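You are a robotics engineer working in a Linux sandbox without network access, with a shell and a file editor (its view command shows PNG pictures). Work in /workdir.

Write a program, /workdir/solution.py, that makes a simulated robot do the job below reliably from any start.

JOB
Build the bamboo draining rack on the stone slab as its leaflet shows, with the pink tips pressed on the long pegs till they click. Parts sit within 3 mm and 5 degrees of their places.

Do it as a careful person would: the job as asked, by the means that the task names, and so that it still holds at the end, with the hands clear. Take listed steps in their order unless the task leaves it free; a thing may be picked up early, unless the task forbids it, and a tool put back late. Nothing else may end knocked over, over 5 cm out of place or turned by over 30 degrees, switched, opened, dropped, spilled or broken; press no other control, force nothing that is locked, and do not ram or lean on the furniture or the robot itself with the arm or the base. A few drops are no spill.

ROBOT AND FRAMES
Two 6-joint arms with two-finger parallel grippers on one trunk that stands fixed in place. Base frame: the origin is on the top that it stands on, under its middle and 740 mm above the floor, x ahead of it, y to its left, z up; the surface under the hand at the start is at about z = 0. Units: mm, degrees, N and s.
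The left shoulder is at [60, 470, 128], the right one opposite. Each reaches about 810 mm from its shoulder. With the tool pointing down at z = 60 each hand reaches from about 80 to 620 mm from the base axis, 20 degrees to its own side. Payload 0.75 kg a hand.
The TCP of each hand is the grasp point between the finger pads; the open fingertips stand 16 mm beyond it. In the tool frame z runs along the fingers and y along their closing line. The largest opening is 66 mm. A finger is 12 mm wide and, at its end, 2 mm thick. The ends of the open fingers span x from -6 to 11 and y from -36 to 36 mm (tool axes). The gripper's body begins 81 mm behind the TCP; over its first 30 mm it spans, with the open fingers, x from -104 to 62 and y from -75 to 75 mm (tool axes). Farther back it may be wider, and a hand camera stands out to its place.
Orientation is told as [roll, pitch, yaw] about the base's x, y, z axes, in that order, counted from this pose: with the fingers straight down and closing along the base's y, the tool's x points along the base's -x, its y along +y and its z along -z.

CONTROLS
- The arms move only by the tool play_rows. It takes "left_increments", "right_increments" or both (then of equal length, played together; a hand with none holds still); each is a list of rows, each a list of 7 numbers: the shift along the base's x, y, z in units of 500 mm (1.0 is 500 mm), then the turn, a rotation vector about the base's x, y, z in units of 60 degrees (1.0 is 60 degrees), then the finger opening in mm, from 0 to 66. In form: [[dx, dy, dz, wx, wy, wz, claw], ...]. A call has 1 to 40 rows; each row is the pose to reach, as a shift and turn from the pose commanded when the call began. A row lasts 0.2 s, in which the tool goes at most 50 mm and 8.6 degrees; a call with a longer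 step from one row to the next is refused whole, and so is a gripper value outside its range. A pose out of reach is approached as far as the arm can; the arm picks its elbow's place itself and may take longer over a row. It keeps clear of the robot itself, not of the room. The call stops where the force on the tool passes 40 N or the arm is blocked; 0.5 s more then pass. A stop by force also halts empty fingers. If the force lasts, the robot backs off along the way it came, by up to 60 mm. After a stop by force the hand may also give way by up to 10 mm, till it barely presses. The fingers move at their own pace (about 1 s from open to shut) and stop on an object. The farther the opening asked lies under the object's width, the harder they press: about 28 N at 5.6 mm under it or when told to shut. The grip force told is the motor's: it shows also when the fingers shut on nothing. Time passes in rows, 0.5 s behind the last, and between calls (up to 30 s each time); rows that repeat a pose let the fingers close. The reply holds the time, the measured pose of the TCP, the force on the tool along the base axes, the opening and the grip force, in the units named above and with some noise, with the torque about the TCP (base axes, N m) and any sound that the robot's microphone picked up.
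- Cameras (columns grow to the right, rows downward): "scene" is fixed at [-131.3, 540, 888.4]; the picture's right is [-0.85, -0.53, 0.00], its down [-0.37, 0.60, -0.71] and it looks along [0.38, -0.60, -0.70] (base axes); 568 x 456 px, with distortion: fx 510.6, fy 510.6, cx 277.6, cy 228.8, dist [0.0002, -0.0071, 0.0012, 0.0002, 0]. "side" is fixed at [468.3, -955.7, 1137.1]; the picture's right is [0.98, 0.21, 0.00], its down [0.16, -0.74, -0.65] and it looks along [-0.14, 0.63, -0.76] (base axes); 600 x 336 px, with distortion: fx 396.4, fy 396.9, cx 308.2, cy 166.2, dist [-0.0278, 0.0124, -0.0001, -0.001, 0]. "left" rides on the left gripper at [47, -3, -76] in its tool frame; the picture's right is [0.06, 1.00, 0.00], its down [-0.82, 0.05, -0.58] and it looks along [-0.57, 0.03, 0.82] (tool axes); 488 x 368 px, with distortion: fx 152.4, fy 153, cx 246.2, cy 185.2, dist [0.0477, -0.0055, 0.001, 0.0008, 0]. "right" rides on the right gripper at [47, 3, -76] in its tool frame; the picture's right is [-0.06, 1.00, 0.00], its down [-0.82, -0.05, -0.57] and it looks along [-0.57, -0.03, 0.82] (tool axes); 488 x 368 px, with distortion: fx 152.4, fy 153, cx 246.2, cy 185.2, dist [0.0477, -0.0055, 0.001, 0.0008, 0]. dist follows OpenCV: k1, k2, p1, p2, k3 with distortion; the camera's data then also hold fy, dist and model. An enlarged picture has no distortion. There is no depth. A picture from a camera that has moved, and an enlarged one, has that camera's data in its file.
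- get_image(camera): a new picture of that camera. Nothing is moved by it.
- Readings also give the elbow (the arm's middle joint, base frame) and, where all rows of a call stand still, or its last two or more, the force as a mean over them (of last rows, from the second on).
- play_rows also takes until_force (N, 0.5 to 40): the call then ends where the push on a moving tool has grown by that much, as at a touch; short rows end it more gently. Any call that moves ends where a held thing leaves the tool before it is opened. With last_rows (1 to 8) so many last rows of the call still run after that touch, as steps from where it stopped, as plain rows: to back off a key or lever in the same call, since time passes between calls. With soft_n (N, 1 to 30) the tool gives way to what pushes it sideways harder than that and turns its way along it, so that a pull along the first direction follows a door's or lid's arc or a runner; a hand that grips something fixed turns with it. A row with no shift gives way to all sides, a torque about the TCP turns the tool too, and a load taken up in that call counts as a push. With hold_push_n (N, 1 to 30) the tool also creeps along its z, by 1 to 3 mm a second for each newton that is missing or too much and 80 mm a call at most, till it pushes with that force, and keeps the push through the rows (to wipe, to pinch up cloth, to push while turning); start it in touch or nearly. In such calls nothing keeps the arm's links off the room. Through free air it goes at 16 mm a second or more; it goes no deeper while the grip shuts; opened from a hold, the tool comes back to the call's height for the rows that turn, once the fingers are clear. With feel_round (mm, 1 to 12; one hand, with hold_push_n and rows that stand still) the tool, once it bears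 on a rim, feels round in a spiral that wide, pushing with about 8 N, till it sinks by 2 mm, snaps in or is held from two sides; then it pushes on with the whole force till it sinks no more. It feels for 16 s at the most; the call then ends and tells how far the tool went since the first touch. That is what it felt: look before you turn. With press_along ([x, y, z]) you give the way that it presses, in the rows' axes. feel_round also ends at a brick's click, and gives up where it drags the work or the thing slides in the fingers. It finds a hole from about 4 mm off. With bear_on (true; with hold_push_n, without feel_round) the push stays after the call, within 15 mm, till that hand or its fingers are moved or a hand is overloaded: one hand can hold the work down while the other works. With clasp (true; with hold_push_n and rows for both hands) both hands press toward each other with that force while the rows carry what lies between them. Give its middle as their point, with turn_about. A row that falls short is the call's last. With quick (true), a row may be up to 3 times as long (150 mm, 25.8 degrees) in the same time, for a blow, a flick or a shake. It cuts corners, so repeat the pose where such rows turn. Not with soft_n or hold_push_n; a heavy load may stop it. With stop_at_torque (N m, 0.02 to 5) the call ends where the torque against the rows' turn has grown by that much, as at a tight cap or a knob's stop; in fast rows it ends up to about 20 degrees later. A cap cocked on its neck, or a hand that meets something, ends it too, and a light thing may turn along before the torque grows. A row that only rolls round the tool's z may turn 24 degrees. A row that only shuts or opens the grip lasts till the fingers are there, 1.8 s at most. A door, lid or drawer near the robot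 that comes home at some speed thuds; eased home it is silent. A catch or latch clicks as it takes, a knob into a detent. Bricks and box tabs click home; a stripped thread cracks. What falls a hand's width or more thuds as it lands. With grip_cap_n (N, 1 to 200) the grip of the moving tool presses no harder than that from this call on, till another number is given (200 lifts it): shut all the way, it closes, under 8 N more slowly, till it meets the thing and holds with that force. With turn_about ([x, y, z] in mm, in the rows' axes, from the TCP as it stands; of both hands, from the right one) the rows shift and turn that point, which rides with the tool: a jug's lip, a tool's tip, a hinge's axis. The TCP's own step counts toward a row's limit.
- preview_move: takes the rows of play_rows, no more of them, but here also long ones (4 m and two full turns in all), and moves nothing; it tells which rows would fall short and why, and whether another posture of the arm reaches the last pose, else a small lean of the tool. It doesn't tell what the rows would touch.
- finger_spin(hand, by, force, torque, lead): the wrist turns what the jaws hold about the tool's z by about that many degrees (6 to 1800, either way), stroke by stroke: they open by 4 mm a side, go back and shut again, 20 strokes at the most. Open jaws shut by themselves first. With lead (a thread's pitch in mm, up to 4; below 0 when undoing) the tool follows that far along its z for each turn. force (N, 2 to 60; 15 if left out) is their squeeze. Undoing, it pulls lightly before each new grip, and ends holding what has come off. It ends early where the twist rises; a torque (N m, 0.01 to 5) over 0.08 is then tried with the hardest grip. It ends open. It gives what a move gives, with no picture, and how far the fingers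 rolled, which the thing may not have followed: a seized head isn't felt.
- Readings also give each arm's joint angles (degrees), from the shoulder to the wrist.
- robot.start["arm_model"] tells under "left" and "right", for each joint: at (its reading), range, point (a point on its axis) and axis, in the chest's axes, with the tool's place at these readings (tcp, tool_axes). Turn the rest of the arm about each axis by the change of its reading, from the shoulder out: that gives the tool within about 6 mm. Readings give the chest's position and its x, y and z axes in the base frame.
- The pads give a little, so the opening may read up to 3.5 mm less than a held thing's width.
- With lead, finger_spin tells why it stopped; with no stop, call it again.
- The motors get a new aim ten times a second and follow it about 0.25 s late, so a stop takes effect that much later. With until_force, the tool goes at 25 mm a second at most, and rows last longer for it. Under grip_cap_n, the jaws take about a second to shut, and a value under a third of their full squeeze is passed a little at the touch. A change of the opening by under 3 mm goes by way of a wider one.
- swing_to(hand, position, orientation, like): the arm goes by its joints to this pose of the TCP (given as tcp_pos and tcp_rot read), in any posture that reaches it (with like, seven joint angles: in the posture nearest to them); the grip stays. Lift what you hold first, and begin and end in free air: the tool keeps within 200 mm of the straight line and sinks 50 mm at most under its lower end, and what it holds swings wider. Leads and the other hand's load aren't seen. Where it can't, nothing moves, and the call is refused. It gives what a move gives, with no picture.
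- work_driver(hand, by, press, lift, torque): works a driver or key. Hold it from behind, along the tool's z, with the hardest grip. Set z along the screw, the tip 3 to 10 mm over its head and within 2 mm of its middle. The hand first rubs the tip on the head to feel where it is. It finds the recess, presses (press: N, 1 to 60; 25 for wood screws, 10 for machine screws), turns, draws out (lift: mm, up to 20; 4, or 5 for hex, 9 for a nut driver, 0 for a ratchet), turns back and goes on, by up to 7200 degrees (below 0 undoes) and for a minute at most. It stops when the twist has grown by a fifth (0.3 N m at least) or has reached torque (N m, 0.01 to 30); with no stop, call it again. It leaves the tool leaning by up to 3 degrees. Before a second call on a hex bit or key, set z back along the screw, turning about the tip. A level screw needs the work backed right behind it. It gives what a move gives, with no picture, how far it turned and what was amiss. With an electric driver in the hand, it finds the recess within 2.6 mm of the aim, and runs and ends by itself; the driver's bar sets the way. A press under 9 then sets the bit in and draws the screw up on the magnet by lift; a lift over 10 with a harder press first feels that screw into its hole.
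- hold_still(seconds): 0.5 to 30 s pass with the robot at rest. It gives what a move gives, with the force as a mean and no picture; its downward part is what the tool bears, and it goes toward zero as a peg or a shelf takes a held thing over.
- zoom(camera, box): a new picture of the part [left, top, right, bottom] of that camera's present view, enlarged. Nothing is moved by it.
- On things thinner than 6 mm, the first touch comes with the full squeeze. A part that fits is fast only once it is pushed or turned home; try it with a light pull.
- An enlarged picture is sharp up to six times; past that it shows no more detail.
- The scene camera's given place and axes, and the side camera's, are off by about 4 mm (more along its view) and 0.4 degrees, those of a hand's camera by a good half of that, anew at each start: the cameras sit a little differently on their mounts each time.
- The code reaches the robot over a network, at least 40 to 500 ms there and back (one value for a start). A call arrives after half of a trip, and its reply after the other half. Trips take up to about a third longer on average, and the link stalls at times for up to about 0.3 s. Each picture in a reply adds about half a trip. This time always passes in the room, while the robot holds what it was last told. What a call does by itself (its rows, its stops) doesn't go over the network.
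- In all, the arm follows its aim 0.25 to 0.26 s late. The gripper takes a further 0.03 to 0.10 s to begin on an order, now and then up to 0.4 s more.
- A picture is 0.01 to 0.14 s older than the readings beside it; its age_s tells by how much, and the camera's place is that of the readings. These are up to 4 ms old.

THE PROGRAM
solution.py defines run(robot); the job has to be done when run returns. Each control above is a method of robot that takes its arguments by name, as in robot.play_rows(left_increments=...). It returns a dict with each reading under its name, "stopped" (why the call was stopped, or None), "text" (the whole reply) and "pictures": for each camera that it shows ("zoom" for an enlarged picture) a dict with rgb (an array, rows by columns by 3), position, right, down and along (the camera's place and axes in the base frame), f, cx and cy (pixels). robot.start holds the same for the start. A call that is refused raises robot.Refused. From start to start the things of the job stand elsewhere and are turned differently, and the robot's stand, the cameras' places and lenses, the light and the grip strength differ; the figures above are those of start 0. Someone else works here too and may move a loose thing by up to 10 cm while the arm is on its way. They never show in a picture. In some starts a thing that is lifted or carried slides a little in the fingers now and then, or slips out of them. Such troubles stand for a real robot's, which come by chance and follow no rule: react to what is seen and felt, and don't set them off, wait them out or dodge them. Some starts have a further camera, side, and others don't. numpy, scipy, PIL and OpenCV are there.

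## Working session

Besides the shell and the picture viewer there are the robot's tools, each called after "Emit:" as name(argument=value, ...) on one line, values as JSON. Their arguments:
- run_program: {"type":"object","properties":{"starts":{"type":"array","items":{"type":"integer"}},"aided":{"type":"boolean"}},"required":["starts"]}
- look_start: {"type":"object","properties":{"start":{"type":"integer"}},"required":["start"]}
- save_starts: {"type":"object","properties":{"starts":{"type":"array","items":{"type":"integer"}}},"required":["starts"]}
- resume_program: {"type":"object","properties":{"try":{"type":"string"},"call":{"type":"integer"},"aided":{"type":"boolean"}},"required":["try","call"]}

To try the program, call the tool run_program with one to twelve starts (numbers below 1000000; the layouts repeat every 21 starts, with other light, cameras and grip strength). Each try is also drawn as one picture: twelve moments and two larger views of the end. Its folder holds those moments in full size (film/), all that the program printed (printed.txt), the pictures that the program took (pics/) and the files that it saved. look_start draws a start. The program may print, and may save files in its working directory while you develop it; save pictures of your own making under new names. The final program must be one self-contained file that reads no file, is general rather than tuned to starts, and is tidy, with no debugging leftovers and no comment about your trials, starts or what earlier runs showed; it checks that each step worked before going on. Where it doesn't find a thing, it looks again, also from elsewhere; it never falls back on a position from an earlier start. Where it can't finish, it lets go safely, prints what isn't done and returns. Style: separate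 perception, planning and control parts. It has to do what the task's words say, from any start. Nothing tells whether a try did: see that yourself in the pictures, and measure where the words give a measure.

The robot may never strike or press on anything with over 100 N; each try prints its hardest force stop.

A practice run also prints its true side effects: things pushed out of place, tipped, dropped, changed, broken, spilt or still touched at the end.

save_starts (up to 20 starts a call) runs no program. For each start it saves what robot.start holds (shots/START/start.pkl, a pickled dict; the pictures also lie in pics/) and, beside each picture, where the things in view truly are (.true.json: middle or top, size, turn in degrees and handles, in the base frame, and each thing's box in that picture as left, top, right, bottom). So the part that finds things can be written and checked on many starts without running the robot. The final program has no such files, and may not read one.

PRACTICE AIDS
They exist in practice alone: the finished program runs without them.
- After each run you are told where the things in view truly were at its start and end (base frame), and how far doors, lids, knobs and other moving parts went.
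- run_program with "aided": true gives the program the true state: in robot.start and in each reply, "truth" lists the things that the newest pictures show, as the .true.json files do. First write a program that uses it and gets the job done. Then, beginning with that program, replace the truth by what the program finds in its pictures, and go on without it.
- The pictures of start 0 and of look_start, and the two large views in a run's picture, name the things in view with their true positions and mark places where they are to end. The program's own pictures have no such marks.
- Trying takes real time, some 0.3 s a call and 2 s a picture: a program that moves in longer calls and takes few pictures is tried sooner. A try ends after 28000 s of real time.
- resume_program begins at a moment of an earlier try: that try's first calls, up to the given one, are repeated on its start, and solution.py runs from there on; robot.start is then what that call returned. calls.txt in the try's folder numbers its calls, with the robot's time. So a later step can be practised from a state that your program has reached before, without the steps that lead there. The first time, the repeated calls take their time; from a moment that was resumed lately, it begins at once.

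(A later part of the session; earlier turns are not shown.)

```bash
cd /workdir && cat src/00_math.py src/20_edges.py src/30_chain.py src/40_belief.py
```

```text
"""Builds the bamboo draining rack on its slab with two soft arms and their hand cameras.

Perception fits edge models of the parts to the pictures and keeps all poses, with each arm's
calibration, in one Kalman filter. Planning picks clear, reachable grasps. Control closes the
loop over the joints' friction and feels the parts home. Units are mm, radians and N.
"""
import itertools
import re
from collections import namedtuple
from contextlib import contextmanager, suppress

import cv2
import numpy as np
from scipy.spatial.transform import Rotation

cv2.setNumThreads(1)

DEG = np.pi / 180
UP = np.array([0.0, 0.0, 1.0])
TOOL_DOWN = np.diag([-1.0, 1.0, -1.0])


# ======================================================================== poses

def unit(v):
    return v / np.maximum(np.linalg.norm(v, axis=-1, keepdims=True), 1e-9)


def wrap(angle):
    return (angle + np.pi) % (2 * np.pi) - np.pi


def skew(v):
    return np.array([[0, -v[2], v[1]], [v[2], 0, -v[0]], [-v[1], v[0], 0]])


def turn(rotvec):
    return cv2.Rodrigues(np.asarray(rotvec, float).reshape(3, 1))[0]


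def turn_of(matrix):
    return Rotation.from_matrix(matrix).as_rotvec()


def pose(position=(0, 0, 0), rotation=None):
    result = np.eye(4)
    result[:3, 3] = position
    if rotation is not None:
        result[:3, :3] = rotation
    return result


def flat(x, y, z=0.0, yaw=0.0):
    return pose((x, y, z), turn(UP * yaw))


def yaw_of(frame):
    return np.arctan2(frame[1, 0], frame[0, 0])


def tilt_of(frame):
    return np.arccos(np.clip(frame[2, 2], -1, 1))


def inverse(frame):
    return pose(-frame[:3, :3].T @ frame[:3, 3], frame[:3, :3].T)


def from_twist(twist):
    return pose(twist[:3], turn(twist[3:]))


def to_twist(frame):
    return np.r_[frame[:3, 3], turn_of(frame[:3, :3])]


def carry(frame, points):
    return np.asarray(points, float) @ frame[:3, :3].T + frame[:3, 3]


def adjoint(frame):
    """Maps a small motion in the frame's own axes to one about the base's origin."""
    result = np.zeros((6, 6))
    result[:3, :3] = result[3:, 3:] = frame[:3, :3]
    result[:3, 3:] = skew(frame[:3, 3]) @ frame[:3, :3]
    return result


def spread(shift, angle):
    """Six standard deviations from those of the shift (mm) and of the turn (degrees)."""
    return np.r_[np.broadcast_to(shift, 3), np.broadcast_to(angle, 3) * DEG]


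# ======================================================================== perception: pictures

STEP_KINDS = unit(np.array([(1, 0, 0), (0.05, 0.97, 0.25), (0, 0.8, -0.6)], np.float32))
STEP_FLOORS = (0.016, 0.07, 0.045)


class Picture:
    """One picture with its lens and with the camera's pose as the robot tells it."""

    def __init__(self, data):
        self.rgb = np.ascontiguousarray(data["rgb"])
        self.size = np.array(self.rgb.shape[1::-1])
        self.focal = np.array([data["f"], data.get("fy", data["f"])])
        self.centre = np.array([data["cx"], data["cy"]])
        self.dist = np.array(data.get("dist", np.zeros(5)), float)
        axes = np.array([data["right"], data["down"], data["along"]], float).T
        self.told = pose(data["position"], Rotation.from_matrix(axes).as_matrix())
        self.smooth = cv2.GaussianBlur(self.rgb.astype(np.float32), (0, 0), 0.7)
        self.tones = tone(self.smooth)
        self.hidden = np.zeros(self.rgb.shape[:2], np.uint8)
        self.maps = {}

    def project(self, points):
        """Pixels of points given in the camera's axes; those far outside the view stay outside."""
        ratio = points[..., :2] / np.maximum(points[..., 2:], 1e-3)
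        x, y = ratio[..., 0], ratio[..., 1]
        k1, k2, p1, p2 = self.dist[:4]
        r2 = np.minimum(x * x + y * y, 5.0)
        gain, xy = 1 + k1 * r2 + k2 * r2 * r2, np.clip(x * y, -5, 5)
        bent = np.stack([x * gain + 2 * p1 * xy + p2 * (r2 + 2 * np.minimum(x * x, 5)),
                         y * gain + 2 * p2 * xy + p1 * (r2 + 2 * np.minimum(y * y, 5))], -1)
        return bent * self.focal + self.centre

    def rays(self, pixels):
        matrix = np.array([[self.focal[0], 0, self.centre[0]], [0, self.focal[1], self.centre[1]], [0, 0, 1]])
        ratio = cv2.undistortPoints(np.reshape(pixels, (-1, 1, 2)).astype(float), matrix, self.dist)[:, 0]
        return unit(np.c_[ratio, np.ones(len(ratio))])

    def slopes(self, points):
        """Pixels, and how they move with the points (n by 2 by 3)."""
        pixels = self.project(points)
        return pixels, np.stack([(self.project(points + step) - pixels) / 0.01 for step in np.eye(3) * 0.01], -1)

    def shows(self, pixels, border=2):
        inside = np.all((pixels >= border) & (pixels <= self.size - 1 - border), -1)
        index = np.clip(np.rint(pixels), 0, self.size - 1).astype(int)
        return inside & (self.hidden[index[..., 1], index[..., 0]] == 0)

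    def distances(self, hue, heading):
        """Pixels to the nearest step of one kind of tone that rises toward one of twelve headings."""
        if hue not in self.maps:
            level = self.tones @ STEP_KINDS[hue]
            rise = [cv2.Sobel(level, cv2.CV_32F, dx, 1 - dx) / 8 for dx in (1, 0)]
            size = np.hypot(*rise)
            ridge = size >= 0.75 * cv2.dilate(size, np.ones((3, 3), np.uint8))
            self.maps[hue] = np.where((size > STEP_FLOORS[hue]) & ridge, np.arctan2(rise[1], rise[0]), 99)
        if (hue, heading) not in self.maps:
            angle = self.maps[hue]
            step = (angle < 9) & (np.cos(angle - np.float32(heading * 30 * DEG)) > np.cos(27 * DEG))
            self.maps[hue, heading] = cv2.distanceTransform((~step).astype(np.uint8), cv2.DIST_L2, 3)
        return self.maps[hue, heading]

    @staticmethod
    def sample(image, pixels):
        return cv2.remap(image, pixels.astype(np.float32), None, cv2.INTER_LINEAR, borderMode=cv2.BORDER_REPLICATE)


def trace(placed, eye, rays):
    """Casts rays into a list of (shape, pose): distance, index of the thing hit, material and expected tone."""
    depth = np.where(rays[:, 2] < -1e-6, -eye[2] / np.minimum(rays[:, 2], -1e-6), 1e5) + 5
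    owner, material, upness = np.full(len(rays), -1), np.full(len(rays), TABLE), np.ones(len(rays))
    for index, (shape, frame) in enumerate(placed):
        origin, local = carry(inverse(frame), eye), rays @ frame[:3, :3] + 1e-12
        near = np.flatnonzero(shape.enter(shape.low, shape.high, origin, local)[0])
        if len(near):
            far, normal, stuff = shape.cast(origin, local[near])
            first = far < depth[near]
            hit = near[first]
            depth[hit], owner[hit], material[hit] = far[first], index, stuff[first]
            upness[hit] = normal[first] @ frame[2, :3]
    tones = TONES[material].copy()
    tones[:, 0] += 0.22 * (upness - 1)
    return depth, owner, material, tones


class Edges:
    """The edge points that a picture should show of some things, with the change of tone across each."""

    def __init__(self, picture, camera, placed, wanted, spacing=5.0):
        self.picture = picture
        to_camera, eye = inverse(camera), camera[:3, 3]
        parts = [np.zeros((0, 11))]
        for index in wanted:
            shape, frame = placed[index]
            local, along, ridge = shape.edges(carry(inverse(frame), eye))
            seen, tangent = carry(to_camera @ frame, local), along @ (to_camera @ frame)[:3, :3].T
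            pixels = picture.project(seen)
            step = picture.project(seen + tangent * shape.STEP) - pixels
            share = np.linalg.norm(step, axis=1) / spacing
            keep = picture.shows(pixels, 3) & (seen[:, 2] > 20) & (shape.rank < share)
            length = shape.STEP / np.clip(share, 0.01, 1)
            parts.append(np.c_[np.full(len(local), index), seen, pixels, unit(step), shape.fillet, length, ridge][keep])
        rows = np.vstack(parts)
        owner, seen, tangent, fillet = rows[:, 0].astype(int), rows[:, 1:4], rows[:, 6:8], rows[:, 8]
        normal, slopes = np.c_[-tangent[:, 1], tangent[:, 0]], picture.slopes(seen)[1]
        across = np.einsum("ni,nij->nj", normal, slopes)
        scale, distance = np.linalg.norm(across, axis=1), np.linalg.norm(seen, axis=1)
        gap = np.maximum(0.6, 1.1 / scale) + 0.42 * fillet
        aside = gap[:, None] * unit(across)
        rays = unit(np.vstack([seen - aside, seen + aside])) @ camera[:3, :3].T
        depth, hit, material, tones = (a.reshape(2, len(rows), *a.shape[1:]) for a in trace(placed, eye, rays))
        clear, own = depth > distance - 1 - 2 * gap, (hit == owner) & (depth < distance + 25)
        change = tones[1] - tones[0]
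        contrast = np.linalg.norm(change, axis=1)
        outline = material[0] != material[1]
        keep = (np.any(clear, 0) & np.any(own, 0) & np.all(clear | own, 0) & (contrast > 0.12)
                & np.where(outline, rows[:, 10] == 0, np.isin(material[0], (BAMBOO, WHITE, PINK)))
                & np.all(material != STEEL, 0))
        self.owner, self.pixels, self.scale = owner[keep], rows[keep, 4:6], scale[keep]
        self.normal, self.tangent = normal[keep], tangent[keep]
        self.contrast, self.change = contrast[keep], unit(change[keep])
        self.points = carry(camera, seen[keep])
        self.slopes = slopes[keep] @ camera[:3, :3].T
        self.noise = np.hypot(0.3, scale * (0.12 + fillet * np.where(outline, 0.08, 0.3)))[keep]
        self.share = np.minimum(rows[keep, 9] / 8, 1)

    def __len__(self):
        return len(self.owner)

    def motion(self):
        """How each point's pixel moves with a small motion of its thing (n by 2 by 6)."""
        return np.concatenate([self.slopes, np.cross(self.points[:, None], self.slopes)], 2)

    def nearness(self, rows, pixels, width):
        """How well trial pixels (trials by points by 2) of the given points lie on steps of their kind."""
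        likeness = self.change[rows] @ STEP_KINDS.T
        hue = np.argmax(np.abs(likeness) * (1, 1.3, 1.2), 1)
        rise = self.normal[rows] * np.sign(likeness[np.arange(len(hue)), hue])[:, None]
        heading = np.rint(np.arctan2(rise[:, 1], rise[:, 0]) / (30 * DEG)).astype(int) % 12
        x, y = (np.clip(pixels[..., i] + 0.5, 0, self.picture.size[i] - 1).astype(int) for i in (0, 1))
        far = np.empty(x.shape, np.float32)
        for kind in set(zip(hue, heading)):
            same = (hue == kind[0]) & (heading == kind[1])
            far[:, same] = self.picture.distances(*kind)[y[:, same], x[:, same]]
        shown = (self.picture.hidden[y, x] == 0) & (x > 0) & (y > 0)
        shown &= (x < self.picture.size[0] - 1) & (y < self.picture.size[1] - 1)
        return np.where(shown, 1 / (1 + (np.minimum(far, 999) / width) ** 2), 0.3)

    def search(self, reach):
        """Looks across each point for steps of the expected kind: their offsets and strengths, best four."""
        offsets = np.arange(-reach - 2, reach + 2.1, 0.5)
        line = self.pixels[:, None] + offsets[:, None] * self.normal[:, None]
        tones, colours = (sum(Picture.sample(image, line + s * self.tangent[:, None]) for s in (-1.2, 0, 1.2)) / 3
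                          for image in (self.picture.tones, self.picture.smooth))
        level = np.einsum("nkc,nc->nk", tones, self.change)
        strength = (level[:, 6:] - level[:, :-6]) / self.contrast[:, None]
        peak = (strength[:, 1:-1] >= strength[:, :-2]) & (strength[:, 1:-1] > strength[:, 2:])
        strength = np.where(peak & self.picture.shows(line[:, 4:-4]), strength[:, 1:-1], 0)
        best = np.argsort(-strength, 1)[:, :4]
        row, at = np.arange(len(self))[:, None], best + 4
        step = colours[row, at + 4] - colours[row, at - 4]
        window = np.einsum("nmkc,nmc->nmk", colours[row[..., None], at[..., None] + np.arange(-4, 5)], step)
        rise = np.maximum(np.diff(window, axis=-1), 0) ** 2 + 1e-9
        fine = (rise * np.arange(-3.5, 4)).sum(-1) / rise.sum(-1)
        strength = strength[row, best]
        return offsets[at] + 0.5 * fine, np.where(strength > 0.22, np.minimum(strength, 0.8), 0)


# ======================================================================== kinematics

class Chain:
    """One arm as waist, shoulder, elbow and a three-joint wrist, sized from the robot's arm model."""

    END = turn((0, -np.pi / 2, 0)) @ TOOL_DOWN

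    def __init__(self, model, chest):
        joints = [i for i, (low, high) in enumerate(model["range"]) if high > low]
        points = np.array(model["point"], float)[joints] + chest
        tool = pose(np.array(model["tcp"]) + chest, Rotation.from_matrix(np.array(model["tool_axes"]).T).as_matrix())
        self.shoulder = points[1]
        self.upper, self.fore = np.linalg.norm(points[2] - points[1]), np.linalg.norm(points[4] - points[2])
        self.hand = np.linalg.norm(tool[:3, 3] - points[4])
        here = self.joints(tool)
        signs = np.sign(np.sum(self.twists(here)[3:].T * np.array(model["axis"])[joints], 1))
        travel = (np.array(model["range"])[joints] - np.array(model["at"])[joints, None]) * DEG
        self.limits = np.sort(here[:, None] + signs[:, None] * travel, 1)

    def stretch(self, tool):
        """Distance of the wrist from the shoulder, as a share of the straight arm."""
        return np.linalg.norm(tool[:3, 3] - self.hand * tool[:3, 2] - self.shoulder) / (self.upper + self.fore)

    def within_reach(self, tool):
        """The pose itself, or one drawn in level toward the shoulder till the arm is a little bent."""
        wrist = tool[:3, 3] - self.hand * tool[:3, 2] - self.shoulder
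        most = np.sqrt(max((0.98 * (self.upper + self.fore)) ** 2 - wrist[2] ** 2, 1))
        return pose(np.r_[wrist[:2] * min(most / np.hypot(*wrist[:2]) - 1, 0), 0]) @ tool

    def joints(self, tool):
        """Elbow-up joint angles for a pose; beyond reach, those of the straight arm."""
        wrist = tool[:3, 3] - self.hand * tool[:3, 2] - self.shoulder
        waist, span = np.arctan2(wrist[1], wrist[0]), np.linalg.norm(wrist)
        bend = np.arccos(np.clip((span ** 2 - self.upper ** 2 - self.fore ** 2) / (2 * self.upper * self.fore), -1, 1))
        dip = -np.arcsin(wrist[2] / span) - np.arctan2(self.fore * np.sin(bend), self.upper + self.fore * np.cos(bend))
        m = (turn(UP * waist) @ turn((0, dip + bend, 0))).T @ tool[:3, :3] @ self.END.T
        return np.array([waist, dip, bend, np.arctan2(m[1, 0], -m[2, 0]), np.arccos(np.clip(m[0, 0], -1, 1)),
                         np.arctan2(m[0, 1], m[0, 2])])

    def links(self, q):
        """The six joint axes, a point on each, and the tool's pose."""
        waist = turn(UP * q[0])
        upper = waist @ turn((0, q[1], 0))
        fore = upper @ turn((0, q[2], 0))
        rolled = fore @ turn((q[3], 0, 0))
        bent = rolled @ turn((0, q[4], 0))
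        elbow = self.shoulder + self.upper * upper[:, 0]
        wrist = elbow + self.fore * fore[:, 0]
        axes = np.array([UP, waist[:, 1], waist[:, 1], fore[:, 0], rolled[:, 1], bent[:, 0]])
        points = np.array([self.shoulder, self.shoulder, elbow, wrist, wrist, wrist])
        return axes, points, pose(wrist + self.hand * bent[:, 0], bent @ turn((q[5], 0, 0)) @ self.END)

    def tool(self, q):
        return self.links(q)[2]

    def twists(self, q):
        """The tool's motion about the base's origin for each joint, as columns."""
        axes, points, _ = self.links(q)
        return np.c_[np.cross(points, axes), axes].T

    def weights(self, q):
        """The torque (N m) that the links' rough weights put on each joint."""
        axes, points, tool = self.links(q)
        middles = (points[1:4] + np.vstack([points[2:4], tool[:3, 3]])) / 2
        moments = np.cross(middles - points[:, None], -UP) * np.array([0.008, 0.007, 0.009])[:, None]
        beyond = np.arange(3) >= np.array([0, 0, 1, 2, 2, 2])[:, None]
        return np.einsum("jl,jlc,jc->j", beyond, moments, axes)

    def margin(self, q):
        return np.min(np.minimum(q - self.limits[:, 0], self.limits[:, 1] - q))


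# ======================================================================== perception: the filter

class Node:
    """Something with an uncertain pose on its parent, or in the base frame if it has none."""

    size = 6

    def __init__(self, value, parent=None):
        self.value, self.parent, self.span = value, parent, None

    def pose(self):
        return self.value if self.parent is None else self.parent.pose() @ self.value

    def shifted(self, value, change):
        return value @ from_twist(change)

    def jacobian(self, count):
        result = np.zeros((6, count)) if self.parent is None else self.parent.jacobian(count)
        result[:, self.span] = adjoint(self.pose())
        return result


class Thing(Node):
    def __init__(self, kind, value, parent=None):
        super().__init__(value, parent)
        self.kind, self.shape = kind, SHAPES[kind]
        self.built = self.astray = False


class Linkage(Node):
    """An arm's true tool pose from its read one, by the errors of its stand, its joints' zeros and their sag."""

    size = 15
    SIGMA = np.r_[spread(1.0, 0.15), np.array([0.4, 0.8, 0.8, 1.5, 1.5, 2.5, 0.06, 0.15, 0.25]) * DEG]

    def __init__(self, chain, read):
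        super().__init__(np.r_[np.zeros(14), 0.45 * DEG])
        self.chain = chain
        self.stand_at(chain.joints(read))

    def stand_at(self, q):
        self.q, self.effect = q, self.effect_at(q)

    def effect_at(self, q):
        return np.c_[np.eye(6), np.diag(self.chain.weights(q))[:, (1, 2, 4)]]

    def stand(self):
        foot = pose(self.chain.shoulder)
        return foot @ from_twist(self.value[:6]) @ inverse(foot)

    def pose(self):
        return self.stand() @ self.chain.tool(self.q + self.effect @ self.value[6:])

    def tool_at(self, q):
        return self.stand() @ self.chain.tool(q + self.effect_at(q) @ self.value[6:])

    def joints_for(self, tool):
        """The joint readings at which the tool truly has this pose."""
        q = self.chain.joints(inverse(self.stand()) @ tool)
        return q - self.effect_at(q) @ self.value[6:]

    def shifted(self, value, change):
        return value + change

    def jacobian(self, count):
        result = np.zeros((6, count))
        result[:, self.span] = np.c_[adjoint(pose(self.chain.shoulder)), self.chain.twists(self.q) @ self.effect]
        return result


class Belief:
    """All uncertain poses with their joint covariance, corrected by the edges seen in pictures."""

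    def __init__(self):
        self.nodes, self.things, self.cov = [], [], np.zeros((0, 0))
        self.random = np.random.default_rng(0)

    def add(self, node, sigma):
        start = len(self.cov)
        node.span = slice(start, start + node.size)
        self.cov = np.pad(self.cov, (0, node.size))
        self.cov[node.span, node.span] = np.diag(np.square(sigma))
        self.nodes.append(node)
        if isinstance(node, Thing):
            self.things.append(node)
        return node

    def remove(self, thing):
        keep = np.r_[:thing.span.start, thing.span.stop:len(self.cov)]
        self.cov = self.cov[np.ix_(keep, keep)]
        self.nodes.remove(thing)
        self.things.remove(thing)
        for node in self.nodes:
            if node.span.start > thing.span.start:
                node.span = slice(node.span.start - thing.size, node.span.stop - thing.size)

    def loosen(self, node, sigma, about=None):
        """Adds doubt to a pose; sigma is in the node's own axes or in those of the frame `about`."""
        change = np.eye(6) if about is None else adjoint(inverse(node.pose()) @ about)
        self.cov[node.span, node.span] += change @ np.diag(np.square(sigma)) @ change.T

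    def fade(self, node, share, sigma):
        """Lets a small, changing error keep only a share of its value and take up new doubt."""
        node.value = from_twist(share * to_twist(node.value))
        self.cov[node.span, :] *= share
        self.cov[:, node.span] *= share
        self.loosen(node, np.sqrt(1 - share ** 2) * sigma)

    def put(self, node, parent, value, sigma, about=None):
        """Gives a node a new parent and pose, and forgets what was known of the old one."""
        node.parent, node.value = parent, value
        self.cov[node.span, :] = self.cov[:, node.span] = 0
        self.loosen(node, sigma, about)

    def doubt(self, node, other, frame):
        """Standard deviations of one node's pose against another's, in the axes of a frame."""
        rows = adjoint(inverse(frame)) @ (node.jacobian(len(self.cov)) - other.jacobian(len(self.cov)))
        return np.sqrt(np.abs(np.diag(rows @ self.cov @ rows.T)))

    def snapshot(self):
        return [(node, node.parent, node.value) for node in self.nodes], self.cov.copy()

    def restore(self, snapshot):
        for node, parent, value in snapshot[0]:
            node.parent, node.value = parent, value
        self.cov = snapshot[1].copy()

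    def shift(self, snapshot, change):
        for node, _, value in snapshot[0]:
            node.value = node.shifted(value, change[node.span])

    def measure(self, rows, misses, sigma):
        """A linear measurement: rows times the change of the state should equal the misses."""
        gain = self.cov @ rows.T @ np.linalg.inv(rows @ self.cov @ rows.T + np.diag(np.square(sigma)))
        self.shift(self.snapshot(), gain @ misses)
        self.cov = self.cov - gain @ rows @ self.cov

    def tie(self, thing, camera, shift, angle):
        """Notes that a thing lies about where the camera is believed to see it, wherever the camera truly is."""
        where = thing.pose()[:3, 3]
        motion = adjoint(pose(-where)) @ (thing.jacobian(len(self.cov)) - camera.jacobian(len(self.cov)))
        across = np.linalg.svd((where - camera.pose()[:3, 3])[None])[2][1:]
        self.measure(np.vstack([across @ motion[:3], motion[5]]), np.zeros(3), (shift, shift, angle * DEG))

    def edges(self, picture, camera, wanted):
        placed = [(thing.shape, thing.pose()) for thing in self.things]
        indices = [self.things.index(thing) for thing in wanted]
        edges = Edges(picture, camera.pose(), placed, indices)
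        slot = np.zeros(len(placed), int)
        slot[indices] = np.arange(len(indices))
        edges.slot = slot[edges.owner]
        return edges

    def relative(self, camera, wanted, edges):
        """Rows for the things' motions against the camera, and the pixels' motions by those."""
        count = len(self.cov)
        links = np.vstack([thing.jacobian(count) for thing in wanted]) - np.tile(camera.jacobian(count), (len(wanted), 1))
        motion = np.zeros((len(edges), 2, len(wanted), 6))
        motion[np.arange(len(edges)), :, edges.slot] = edges.motion()
        return links, motion.reshape(len(edges), 2, -1)

    def coarse(self, edges, links, motion):
        """Searches the likely range of the state for the change that lays the edges on the picture's."""
        rows = self.random.permutation(len(edges))[:260]
        moves = motion[rows].reshape(2 * len(rows), -1) @ links
        gain = self.cov @ moves.T
        power, modes = np.linalg.eigh(moves @ gain)
        reach = np.sqrt(np.maximum(power[::-1][:8], 1e-9) / len(rows))
        count = max(1, np.count_nonzero(reach > 1.2))
        modes, reach = modes[:, ::-1][:, :count], reach[:count]
        moves = (modes * reach * np.sqrt(len(rows))).astype(np.float32)
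        normal = edges.normal[rows]
        weight = 1 / (0.15 + np.mean((normal @ normal.T) ** 8, 1))
        trials = self.random.normal(size=(int(np.clip(12 * reach[0] * reach[min(1, count - 1)], 200, 1500)), count)) * 1.3
        trials[0] = 0
        widths = np.geomspace(max(reach[0] / 3, 2), 1.2, 6)
        for width in widths:
            pixels = edges.pixels[rows].astype(np.float32) + (trials.astype(np.float32) @ moves.T).reshape(len(trials), -1, 2)
            score = edges.nearness(rows, pixels, width) @ weight / weight.sum() - 0.004 * np.sum(trials ** 2, 1)
            best = trials[np.argsort(-score)[:20]]
            jitter = self.random.normal(size=(260, count)) * np.minimum(0.7 * width / reach, 0.7)
            trials = np.vstack([best, np.repeat(best, 13, 0) + jitter * self.random.uniform(0.3, 1.3, (260, 1))])
        edges.picture.maps.clear()
        return gain @ (modes @ (best[0] / (reach * np.sqrt(len(rows)))))

    def fit(self, picture, camera, wanted):
        """Corrects the state by one picture; returns the last edges and which of them were met."""
        prior, change, window = self.snapshot(), np.zeros(len(self.cov)), None
        for stage in range(4):
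            edges = self.edges(picture, camera, wanted)
            if len(edges) < 6:
                self.restore(prior)
                return edges, np.zeros(len(edges), bool)
            links, motion = self.relative(camera, wanted, edges)
            rows = np.einsum("ni,nij->nj", edges.normal, motion)
            gain = self.cov @ links.T
            inner = links @ gain
            doubt = np.sqrt(np.abs(np.sum(rows @ inner * rows, 1)))
            if stage == 0 and np.percentile(doubt, 80) > 2.5:
                change = self.coarse(edges, links, motion)
                self.shift(prior, change)
                continue
            window = 4.0 if window is None else 1.5
            offsets, strengths = edges.search(3 * window)
            base = rows @ (links @ change)
            moved, index = np.zeros(len(edges)), np.arange(len(edges))
            for step in range(4):
                gate = np.hypot(np.minimum(doubt, window * 0.55 ** step), 1.8 * edges.noise)
                merit = strengths / (1 + ((offsets - moved[:, None]) / gate[:, None]) ** 2) ** 2
                pick = merit.argmax(1)
                miss = offsets[index, pick]
                weight = merit[index, pick] / 0.8 * edges.share / (edges.noise ** 2 + 0.1 * gate ** 2)
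                information = rows.T @ (rows * weight[:, None])
                solver = np.linalg.inv(np.eye(len(inner)) + information @ inner)
                change = gain @ (solver @ (rows.T @ (weight * (miss + base))))
                moved = rows @ (links @ change) - base
            self.shift(prior, change)
            if window < 2 and np.percentile(np.abs(moved), 90) < 0.8:
                break
        self.cov = self.cov - gain @ solver @ information @ gain.T
        self.cov = (self.cov + self.cov.T) / 2
        met = np.any((strengths > 0) & (np.abs(offsets - moved[:, None]) < 0.4 + 2.2 * edges.noise[:, None]), 1)
        return edges, met

    @staticmethod
    def support(edges, met, slot):
        """The share of a thing's edges that were met, in the worst direction of the picture."""
        own = edges.slot == slot
        normal = edges.normal[own]
        whole = normal.T @ normal + 2 * np.eye(2)
        part = normal[met[own]].T @ normal[met[own]] + 2 * np.mean(met[own]) * np.eye(2)
        return float(np.min(np.linalg.eigvals(np.linalg.solve(whole, part)).real))

    def observe(self, picture, camera, wanted):
        """Fits a picture, leaving out things that aren't where believed; returns each one's support."""
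        prior, result = self.snapshot(), {}
        while wanted:
            edges, met = self.fit(picture, camera, wanted)
            counts = np.bincount(edges.slot, minlength=len(wanted))
            found = {thing: self.support(edges, met, i) for i, thing in enumerate(wanted) if counts[i] >= 8}
            result.update(found)
            amiss = [thing for thing, value in found.items() if value < 0.3]
            if found and not amiss:
                break
            self.restore(prior)
            wanted = [thing for thing in found if thing not in amiss]
        return result
```

```bash
cd /workdir && cat src/50_eyes.py src/57_scene.py src/58_seats.py dev/dbg.py dev/x6.py dev/ck.py dev/mk.sh
```

```text
# ======================================================================== perception: cameras

# A finger's outline as its hand's camera sees it, in tool axes, with y counted from the pad.
FINGER = np.array([(-27.3, 7.2, -56.7), (-1.1, -0.25, 14.6), (9.1, -0.1, 15.15), (19.4, 28.8, -42.2),
                   (24.5, 31.5, -42.5), (23.5, 32.5, -49), (21.3, 32, -54.6), (19, 28, -59.7), (5, 52, -75),
                   (-18, 52, -84), (-18, 6, -75)])
FINGERTIP_X, FINGERTIP_Z, WIDE_OPEN = 4.0, 15.2, 66.0


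def finger_outline(opening, side):
    return FINGER * (1, side, 1) + (0, side * opening / 2, 0)


class Eye:
    """A camera that stands fixed in the room."""

    def __init__(self, robot, belief, name, parent=None):
        self.robot, self.belief, self.name = robot, belief, name
        self.wide = Picture(robot.start["pictures"][name])
        self.node = self.mount(parent)

    def mount(self, parent):
        return self.belief.add(Node(self.wide.told), spread((3, 3, 6), 0.4))

    def stance(self):
        """What it takes, besides the calibration, to tell later where the camera is now."""
        return None

    def camera_at(self, stance):
        return self.node.pose()

    def stand_at(self, stance):
        pass

    @contextmanager
    def back_at(self, stance):
        """Lets a picture be fitted that was taken with the camera elsewhere."""
        now = self.stance()
        self.stand_at(stance)
        yield
        self.stand_at(now)

    def pixels(self, points):
        seen = carry(inverse(self.node.pose()), points)
        return self.wide.project(seen[seen[:, 2] > 10])

    def box_round(self, points, most):
        """The part of the view that holds the points, enlarged by no more than `most`; None for all of it."""
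        pixels, size = self.pixels(points), self.wide.size
        if not len(pixels):
            return None
        low, high = np.clip(pixels.min(0) - 6, 0, size), np.clip(pixels.max(0) + 6, 0, size)
        half = size / 2 * max(np.max((high - low) / size), 1 / most)
        if half[0] > 0.42 * size[0]:
            return None
        middle = np.clip((low + high) / 2, half, size - half)
        return [int(round(v)) for v in np.r_[middle - half, middle + half]]

    def shot(self, box=None):
        if box is None:
            return Picture(self.robot.get_image(camera=self.name)["pictures"][self.name])
        return Picture(self.robot.zoom(camera=self.name, box=box)["pictures"]["zoom"])

    def observe(self, picture, things):
        return self.belief.observe(picture, self.node, list(things))


class HandEye(Eye):
    """The camera on a gripper, with the filter's nodes for that arm's true pose."""

    SLACK = spread(0.35, 0.08)

    def __init__(self, robot, belief, name, chain, read):
        self.linkage = belief.add(Linkage(chain, read), Linkage.SIGMA)
        self.hand = belief.add(Node(np.eye(4), self.linkage), self.SLACK)
        self.read, self.opening, self.readings = read, robot.start[name + "_grip_width"], 1
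        super().__init__(robot, belief, name, self.hand)

    def mount(self, parent):
        self.told = inverse(self.read) @ self.wide.told
        return self.belief.add(Node(self.told, parent), spread((1.3, 1.3, 3.5), 0.3))

    def stance(self):
        return self.linkage.q

    def camera_at(self, stance):
        return self.linkage.tool_at(stance) @ self.hand.value @ self.node.value

    def stand_at(self, q):
        """The farther the hand went, the more its unmodelled error has changed."""
        way = to_twist(inverse(self.linkage.chain.tool(self.linkage.q)) @ self.linkage.chain.tool(q))
        self.belief.fade(self.hand, np.exp(-np.linalg.norm(way * (1, 1, 1, 150, 150, 150)) / 150), self.SLACK)
        self.linkage.stand_at(q)

    def follow(self, read, opening):
        self.read, self.opening = read, opening
        self.stand_at(self.linkage.chain.joints(read))

    def shot(self, box=None):
        picture = super().shot(box)
        self.readings += 1
        drift = to_twist(inverse(self.read @ self.told) @ picture.told)
        self.told = self.told @ from_twist(np.clip(drift, -spread(0.4, 0.15), spread(0.4, 0.15)) / self.readings)
        self.linkage.stand_at(self.linkage.chain.joints(picture.told @ inverse(self.told)))
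        self.hide_fingers(picture)
        return picture

    def hide_fingers(self, picture):
        to_camera, steps = inverse(self.node.value), np.linspace(0, 1, 4, endpoint=False)[:, None, None]
        for side in (-1, 1):
            corners = finger_outline(self.opening, side)
            outline = (corners + steps * (np.roll(corners, -1, 0) - corners)).transpose(1, 0, 2).reshape(-1, 3)
            pixels = np.clip(picture.project(carry(to_camera, outline)), -9000, 9000)
            cv2.fillPoly(picture.hidden, [np.rint(pixels).astype(np.int32)], 1)
        picture.hidden[max(0, int(picture.centre[1] + 0.95 * picture.focal[1])):] = 1
        margin = 2 * int(1.5 + picture.focal[0] / 130) + 1
        picture.hidden = cv2.dilate(picture.hidden, np.ones((margin, margin), np.uint8))

    def fingertip_edges(self, picture, side):
        """Points on a fingertip's outline in camera axes, their pixels and outward normals."""
        corners = carry(inverse(self.node.value), finger_outline(WIDE_OPEN, side))
        points, normals = [], []
        for first, shares in enumerate((np.linspace(0.65, 0.98, 12), np.linspace(0.15, 0.85, 6), np.linspace(0.05, 0.5, 12))):
            points.append(corners[first] + shares[:, None] * (corners[first + 1] - corners[first]))
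            along = unit(np.diff(picture.project(points[-1][[0, -1]]), axis=0))[0]
            normals.append(np.tile(side * np.array([along[1], -along[0]]), (len(shares), 1)))
        return np.vstack(points), np.vstack(normals)

    def calibrate(self):
        """Corrects the camera's mount by the outlines of the wide open fingertips; True if they were made out."""
        corners = np.vstack([finger_outline(WIDE_OPEN, side)[1:3] for side in (-1, 1)])
        picture = self.shot(self.box_round(carry(self.hand.pose(), corners * (3, 1.4, 1)), 3))
        level, rows, misses = picture.tones[..., 0].copy(), [], []
        shifts = np.mgrid[-22:23, -22:23].reshape(2, -1).T
        across = np.arange(-3, 3.1, 0.25)
        for side in (-1, 1):
            points, normals = self.fingertip_edges(picture, side)
            pixels, slopes = picture.slopes(points)
            outer, inner = (Picture.sample(level, pixels + shifts[:, None] + s * normals) for s in (1.5, -1.5))
            shift = shifts[np.argmax(np.minimum(outer - inner, 0.3).sum(1))]
            line = (pixels + shift)[:, None] + across[:, None] * normals[:, None]
            rise = np.diff(Picture.sample(picture.smooth.mean(2), line), axis=1)
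            weight = np.maximum(rise, 0) ** 2 + 1e-9
            clear = (rise.sum(1) > 35) & np.all((pixels + shift > 4) & (pixels + shift < picture.size - 5), 1)
            if min(part.sum() for part in np.split(clear, (12, 18))) < 3:
                return False
            slope = np.einsum("ni,nij->nj", normals, slopes)
            rows.append(-np.c_[slope, np.cross(points, slope)][clear])
            misses.append((normals @ shift + weight @ (across[1:] - 0.125) / weight.sum(1))[clear])
        rows, misses = np.vstack(rows), np.concatenate(misses)
        rest = misses - rows @ np.linalg.lstsq(rows, misses, rcond=None)[0]
        if np.percentile(np.abs(rest), 80) > 0.6:
            return False
        full = np.zeros((len(rows), len(self.belief.cov)))
        full[:, self.node.span] = rows
        self.belief.measure(full, misses, np.hypot(1.5, 5 * rest))
        return True



# ======================================================================== perception: the scene

COUNTS = {"slab": 1, "rail": 2, "plate": 1, "bar": 4, "holder": 1, "cup": 1, "tip": 4}
LARGE, SMALL = ("slab", "rail", "plate", "bar", "holder"), ("cup", "tip")
NOWHERE = flat(-3000, 0, 0, -np.pi / 2)
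WORKTOP = np.all((GRID > (-50, -640)) & (GRID < (740, 480)), -1)


def around(frame, radius):
    """Points that span a patch round a pose."""
    return frame[:3, 3] + radius * np.vstack([np.eye(3)[:2], -np.eye(3)[:2]])


def sliding(kind, shift, angle):
    """The doubt of a thing that may have slid and turned on the table."""
    return spread((shift, shift, 0.01), (0.01, 0.01, 0.01 if HOLDS.get(kind, HOLDS["bar"]).symmetry > 2 else angle))


class Scene:
    """What is known of the table, and the ways to learn more."""

    def __init__(self, belief):
        self.belief, self.clutter = belief, np.zeros(CELLS, np.float32)

    def of_kind(self, kind):
        return [thing for thing in self.belief.things if thing.kind == kind]

    def loose(self, kind):
        return [thing for thing in self.of_kind(kind) if not thing.built]

    def family(self, root):
        """A thing with all that stands on it."""
        return [root] + [member for thing in self.belief.things if thing.parent is root for member in self.family(thing)]

    def missing(self, kinds):
        return [kind for kind in kinds if len(self.of_kind(kind)) < COUNTS[kind]]

    def look(self, eye, points=None):
        """Fits one picture, enlarged round the points if any are given; returns the support of the things in it."""
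        picture = eye.shot(None if points is None else eye.box_round(points, 3))
        return eye.observe(picture, self.belief.things)

    def view(self, eye, picture=None):
        """Fits a whole picture and keeps it for finding things."""
        picture = picture or eye.shot()
        eye.observe(picture, self.belief.things)
        return View(eye, picture)

    def close_view(self, view, frame):
        """An enlarged view of a spot, taken from where the given view was."""
        eye = view.eye
        return View(eye, eye.shot(eye.box_round(carry(frame, box_points((-35, -35, 0), (35, 35, 110), 200)), 5)), view.table)

    def create(self, kind):
        """A new thing, not yet placed; a holder comes with its pegs."""
        thing = self.belief.add(Thing(kind, NOWHERE), np.zeros(6))
        if kind == "holder":
            for peg, y in (("long peg", HOLDER_ROWS), ("short peg", -HOLDER_ROWS)):
                for x in (np.arange(4) - 1.5) * HOLDER_PITCH:
                    self.belief.add(Thing(peg, flat(x, y, HOLDER_FLOOR), thing), spread((0.7, 0.7, 0.1), (0.8, 0.8, 0.01)))
        return thing

    def taken(self, frame, root):
        """Whether another thing stands where this one is proposed."""
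        for other in self.belief.things:
            if other.parent is None and other is not root:
                inside = carry(inverse(other.pose()), frame[:3, 3])[:2]
                if np.all(np.abs(inside) < other.shape.high[:2] + 4) and (other.kind != "slab" or root.kind == "holder"):
                    return True
        return False

    def merit(self, root, frame, views):
        """Puts a thing at a pose and fits it to the views that show it best; returns how well they bear it out."""
        self.belief.put(root, None, frame, sliding(root.kind, 60, 15))
        family, marks = self.family(root), []

        def showing(view):
            pixels, shown = view.pixels(carry(frame, box_points(root.shape.low, root.shape.high, 25)))
            return shown.mean() ** 4 * view.picture.focal[0] / np.linalg.norm(view.camera()[:3, 3] - frame[:3, 3])

        for rank, view in enumerate(sorted(views, key=showing, reverse=True)[:3]):
            with view.eye.back_at(view.stance):
                if rank == 0:
                    self.belief.tie(root, view.eye.node, 6, 3)
                support = view.eye.observe(view.picture, family)
            matches = {thing: view.agreement(self.belief.things, thing) for thing in support}
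            if matches.get(root):
                values = [support[thing] * min(1, match[0] / 0.8) for thing, match in matches.items() if match]
                marks.append(((support[root] * min(1, matches[root][0] / 0.8) + np.mean(values)) / 2, matches[root][1]))
        return np.mean(marks, 0) if marks else np.zeros(2)

    def locate(self, root, frames, views_of):
        """Tries likely poses for a thing, either way round if that matters; True once one is borne out."""
        while frames:
            frame, trials = frames.pop(0), []
            if self.taken(frame, root):
                continue
            views = views_of(frame)
            before = self.belief.snapshot()
            as_before = np.pi * (frame[:3, 0] @ root.pose()[:3, 0] < 0)
            for spin in (0, np.pi) if root.kind in ("rail", "holder") else (as_before,):
                merit, shading = self.merit(root, frame @ flat(0, 0, 0, spin), views)
                trials.append((merit + 0.5 * shading * (root.kind == "rail"), merit, self.belief.snapshot()))
                self.belief.restore(before)
            _, merit, state = max(trials, key=lambda trial: trial[0])
            if merit > 0.55:
                self.belief.restore(state)
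                return True
        return False

    def discover(self, kinds, views, views_of=None):
        """Adds the things of these kinds that the views show and that aren't known yet."""
        for kind in self.missing(kinds):
            frames = find(kind, views, WORKTOP)
            while frames and self.missing([kind]):
                thing = self.create(kind)
                if not self.locate(thing, frames, views_of or (lambda frame: views)):
                    for member in self.family(thing):
                        self.belief.remove(member)

    def review(self, views):
        """With the cameras now calibrated by first guesses, finds the large things anew in all views together."""
        for thing in list(self.belief.things):
            self.belief.remove(thing)
        self.belief.cov *= 2
        self.discover(LARGE, views)

# ======================================================================== planning: the leaflet

ORDER = ("rail", "bar", "plate", "long peg", "tip", "short peg", "cup")
TIP_SEAT = LONG_PEG - SPIGOT + 1.2


class Seat:
    """Where a part belongs, as a pose on another thing or on the table, and how deep it goes in after its first touch."""

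    def __init__(self, kind, base, frame, depth):
        self.kind, self.base, self.frame, self.depth, self.part = kind, base, frame, depth, None
        reach = {"rail": PIN_X, "bar": GAUGE, "plate": GAUGE}.get(kind, 0)
        self.keys = np.array([(-reach, 0, 0), (reach, 0, 0)])

    def pose(self):
        return self.frame if self.base is None else self.base.pose() @ self.frame

    def spun(self, spin):
        return Seat(self.kind, self.base, self.frame @ flat(0, 0, 0, spin), self.depth)

    def miss(self, thing):
        """How far the part's mating points lie beside and above their places."""
        off = carry(inverse(self.pose()) @ thing.pose(), self.keys) - self.keys
        return np.linalg.norm(off[:, :2], axis=1).max(), off[:, 2].max()


def seats_for(kind, scene):
    slab, rail_top = scene.of_kind("slab")[0], SLAB_TOP + RAIL_HEIGHT
    bar_foot = SLAB_TOP + NOTCH_FLOOR - BAR_LAP
    if kind == "rail":
        return [Seat(kind, slab, flat(0, y, SLAB_TOP), PIN_HEIGHT) for y in (-GAUGE, GAUGE)]
    if kind == "bar":
        return [Seat(kind, slab, flat(x, 0, bar_foot, np.pi / 2), rail_top - bar_foot) for x in NOTCHES]
    if kind == "plate":
        return [Seat(kind, slab, flat(DOWEL_X, 0, rail_top, np.pi / 2), DOWEL_HEIGHT)]
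    if kind == "tip":
        return [Seat(kind, peg, flat(0, 0, TIP_SEAT), LONG_PEG - TIP_SEAT) for peg in scene.of_kind("long peg") if peg.built]
    if kind == "cup":
        return [Seat(kind, slab, flat(DOWEL_X, 0, SLAB_TOP), RAIL_HEIGHT + PLATE_HEIGHT)]
    return [Seat(kind, slab, flat(x, y, PEG_FOOT), bar_foot + BAR_HEIGHT - PEG_FOOT)
            for x in (NOTCHES[:2] if kind == "long peg" else NOTCHES[2:]) for y in (-GAUGE, GAUGE)]

import pickle,os,time,traceback,io
np.set_printoptions(precision=2,suppress=True,linewidth=170)
_LOG=open('log.txt','w',buffering=1); _N=[0]; _C={'calls':0,'clock':0,'truth':None,'B':None}
def log(*a): _LOG.write(" ".join(map(str,a))+"\n")
def tw(T): return to_twist(T)/spread(1,1)
def truth_of(things):
    out=[];pegs=[]
    for t in things:
        n=t['name'];c=t['centre'];y=t['yaw']*DEG
        kind={'drip slab':'slab','notched rail':'rail','cross bar':'bar','cup plate':'plate','chopstick cup':'cup','peg tip':'tip'}.get(n,n)
        if kind not in SHAPES: continue
        if kind in('bar','plate'): y+=np.pi/2
        out.append([kind,flat(c[0],c[1],t['foot_top_z'][0],y)])
        if 'peg' in kind: pegs.append((c[0],c[1],y))
    if len(pegs)==8:
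        m=np.mean(pegs,0); out.append(['holder',flat(m[0],m[1],0,m[2]+np.pi/2)])
    return out
_STD=('clock','left','right','chest')
class Count:
    def __init__(s,r): s.r=r; s.start=r.start; s.Refused=r.Refused
    def __getattr__(s,n):
        def f(**k):
            r=getattr(s.r,n)(**k); _C['calls']+=1; _C['clock']=r.get('clock',_C['clock'])
            if r.get('truth') and n!='play_rows': _C['truth']=r['truth']
            if n in('play_rows','swing_to'):
                extra=[l for l in r['text'].split('\n') if l and not l.startswith(_STD)]
                if extra or r['stopped']: log('   !!',_C['calls'],r['stopped'],extra)
            return r
        return f
_obs=Eye.observe
def _observe(self,picture,things,*a,**k):
    things=list(things); t=time.process_time(); r=_obs(self,picture,things,*a,**k); t=time.process_time()-t
    _N[0]=_C['calls']; k=1.3
    im=cv2.resize(picture.rgb,None,fx=k,fy=k,interpolation=cv2.INTER_CUBIC)
    m=cv2.resize(picture.hidden,None,fx=k,fy=k,interpolation=cv2.INTER_NEAREST)>0
    im[m,2]=np.minimum(im[m,2].astype(int)+60,255)
    things=[x for x in things if x in self.belief.things]
    e=self.belief.edges(picture,self.node,things) if things else []
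    if len(e):
        off,st=e.search(4); met=np.any((st>0)&(np.abs(off)<.4+2.2*e.noise[:,None]),1)
        for px,ok in zip(e.pixels,met): cv2.circle(im,tuple((((px+.5)*k-.5)*16).astype(int)),16,(0,255,0) if ok else (255,0,0),-1,cv2.LINE_AA,4)
    cv2.putText(im,str(_N[0]),(4,im.shape[0]-8),0,.6,(255,255,0))
    os.makedirs('ov',exist_ok=True); cv2.imwrite(f'ov/{_N[0]:03}.jpg',im[...,::-1])
    short={'long peg':'L','short peg':'S'}
    log(f'    look {_N[0]} {self.name[0]} f{picture.focal[0]:.0f} {t:.1f}s',' '.join(f'{short.get(x.kind,x.kind[:2])}{min(9,int(v*10))}' for x,v in r.items()))
    return r
Eye.observe=_observe
def _true_err(thing):
    if not _C['truth']: return ''
    c=carry(thing.pose(),thing.shape.middle); best=None
    for t in _C['truth']:
        if {'drip slab':'slab','notched rail':'rail','cross bar':'bar','cup plate':'plate','chopstick cup':'cup','peg tip':'tip'}.get(t['name'],t['name'])==thing.kind:
            d=np.array(t['centre'][:2])-c[:2]
            if best is None or np.hypot(*d)<np.hypot(*best[0]): best=(d,t['foot_top_z'])
    return '' if best is None else f'true-belief {best[0]} z{best[1]}'
def _state():
    b=_C['B']; arm=b.busy
    if arm is None: return ''
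    s=f'w{arm.width():.1f} F{np.round(arm.force())}'
    if arm.held and _C.get('seat'): s+=f' err{tw(inverse(_C["seat"].pose())@arm.held.pose())}'
    else: s+=f' off{(arm.tool()[:3,3]-arm.tool_at(arm.aim)[:3,3])}'
    return s
def _wrap(cls,name,before=None,after=None):
    raw=cls.__dict__[name]; static=isinstance(raw,staticmethod); f=raw.__func__ if static else raw
    def g(*a,**k):
        if before: before(*a,**k)
        r=f(*a,**k)
        if after: after(r,*a,**k)
        return r
    setattr(cls,name,staticmethod(g) if static else g)
def _mv(m): return f'{m.arm.side} {m.thing.kind} at {m.thing.pose()[:3,3].round()} cost {m.cost:.1f} tilt {np.arccos(-m.grasp[2,2])/DEG:.0f} yaw {yaw_of(m.thing.pose()@m.grasp@pose(rotation=TOOL_DOWN))/DEG:.0f} spin {m.spin/DEG:.0f}'
_wrap(Builder,'pick',lambda s,m:(_C.update(seat=None),log(f'PICK c{_C["calls"]} t{_C["clock"]:.0f}',_mv(m))),lambda r,s,m:log('  held',tw(m.thing.value@m.grasp),_state()))
_wrap(Builder,'insert',lambda s,a,seat:(_C.update(seat=seat),log(' INSERT',seat.frame[:3,3],f'stretch {a.chain.stretch(a.tool()):.2f}',_state())),lambda r,*a:log('  inserted',r,_state()))
_wrap(Builder,'release',None,lambda r,*a:log('  released'))
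_wrap(Builder,'set_down',lambda s,a,f:log(' SETDOWN',f.frame[:3,3],yaw_of(f.frame)/DEG))
_wrap(Builder,'lower',None,lambda r,arm,g,a,b,p:log(f'   lower {b}',_state()))
_wrap(Builder,'feel_round',None,lambda r,*a:log('   feel',_state()))
_wrap(Arm,'glide',None,lambda r,*a,**k:log('   glide',_state()))
def _played(r,arm,j):
    if _C.get('pressing'): log('   press',_state(),(arm.aim-arm.linkage.q)/DEG)
_wrap(Arm,'play',None,_played)
_wrap(Builder,'press',lambda *a:_C.update(pressing=1),lambda *a:_C.update(pressing=0))
_put=Belief.put
def _put2(self,node,parent,value,*a,**k):
    if parent is not None and node.parent is parent and isinstance(parent,Thing): log('  RESULT',node.kind,tw(inverse(value)@node.value),_true_err(node))
    _put(self,node,parent,value,*a,**k)
Belief.put=_put2
class _P(pickle.Pickler):
    def persistent_id(s,o):
        if isinstance(o,Count): return ('robot',0)
        if isinstance(o,np.ndarray) and o.ndim==3 and o.size>3e5: return ('none',0)
        if isinstance(o,Shape): return ('shape',[k for k,v in SHAPES.items() if v is o][0])
        if isinstance(o,type) and globals().get(o.__name__) is o: return ('cls',o.__name__)
class _U(pickle.Unpickler):
    def persistent_load(s,p): return {'none':lambda:None,'robot':lambda:s.robot,'shape':lambda:SHAPES[p[1]],'cls':lambda:globals()[p[1]]}[p[0]]()
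def checkpoint(b,*a):
    os.makedirs('ck',exist_ok=True)
    for e in [a.eye for a in b.arms]+b.eyes: e.wide.maps={}
    for arm in b.arms: arm.reply={k:v for k,v in arm.reply.items() if k!='pictures'}
    with open(f'ck/{_C["calls"]}.pkl','wb') as f: _P(f).dump(b)
    log(f'== checkpoint {_C["calls"]} {a[0]}')
def restore(robot,run,n):
    u=_U(open(f'/workdir/runs/{run}/ck/{n}.pkl','rb')); u.robot=robot; _C['calls']=n; return u.load()
_wrap(Builder,'advance',checkpoint)
_wrap(Scene,'merit',None,lambda r,s,root,f,v:log('   merit',root.kind,f[:2,3],r))
_wrap(Builder,'seek',lambda s,t:log('SEEK',t.kind,t.pose()[:3,3],_truths(t.kind)),lambda r,s,t:log(' FOUND',t.pose()[:3,3]))
def _surveyed(r,b):
    log('SURVEYED missing',b.scene.missing(COUNTS)); im=cv2.applyColorMap(np.clip(b.planner.terrain().grown[0],0,255).astype(np.uint8),cv2.COLORMAP_JET); cv2.imwrite('terrain.png',im[::-1,::-1])
_wrap(Builder,'survey',None,_surveyed)

_NAMES={'slab':'drip slab','rail':'notched rail','bar':'cross bar','plate':'cup plate','cup':'chopstick cup','tip':'peg tip','holder':'short peg'}
def _truths(kind): return [(t['centre'],t['yaw'],t['tilt']) for t in _C['truth'] or [] if t['name']==_NAMES.get(kind,kind)]
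_print=print
def print(*a): log('##',f'c{_C["calls"]} t{_C["clock"]:.0f}',*a)
_wrap(Builder,'recover',lambda s:log('  recover',_state()))
_wrap(Arm,'reaches',None,lambda r,s,t:r or log('   BARRED',s.side,t[:3,3]))
def summary(b): _print('open:',{k:sum(s.part is None for s in b.seats.get(k,[None]*0)) if k in b.seats else '-' for k in ORDER if k not in b.seats or any(s.part is None for s in b.seats[k])},_C['calls'],round(_C['clock']))

RESUME=None
STOP=0
class _Stop(BaseException): pass
def _maybe(b,*a):
    _C['n']=_C.get('n',0)+1
    if STOP and _C['n']>STOP: raise _Stop()
_wrap(Builder,'advance',_maybe)
def run(robot):
    robot=Count(robot); b=None
    try:
        if RESUME: b=_C['B']=restore(robot,*RESUME)
        else: b=_C['B']=Builder(robot); b.survey()
        b.build()
    except _Stop: pass
    except Exception: log(traceback.format_exc()); _print(traceback.format_exc()[-100:])
    if b: summary(b)
exec(open('/workdir/dev/lib.py').read())
class _U(pickle.Unpickler):
    def persistent_load(s,p): return {'none':lambda:None,'robot':lambda:None,'shape':lambda:SHAPES[p[1]],'cls':lambda:globals()[p[1]]}[p[0]]()
def load(run,n): return _U(open(f'/workdir/runs/{run}/ck/{n}.pkl','rb')).load()
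def cks(run): return sorted(int(f[:-4]) for f in os.listdir(f'/workdir/runs/{run}/ck'))
#!/bin/bash
# mk.sh [extra files]: build solution.py from src plus experiment files
cd /workdir; cat src/*.py "$@" > solution.py; python3 -m py_compile solution.py && wc -l solution.py
```

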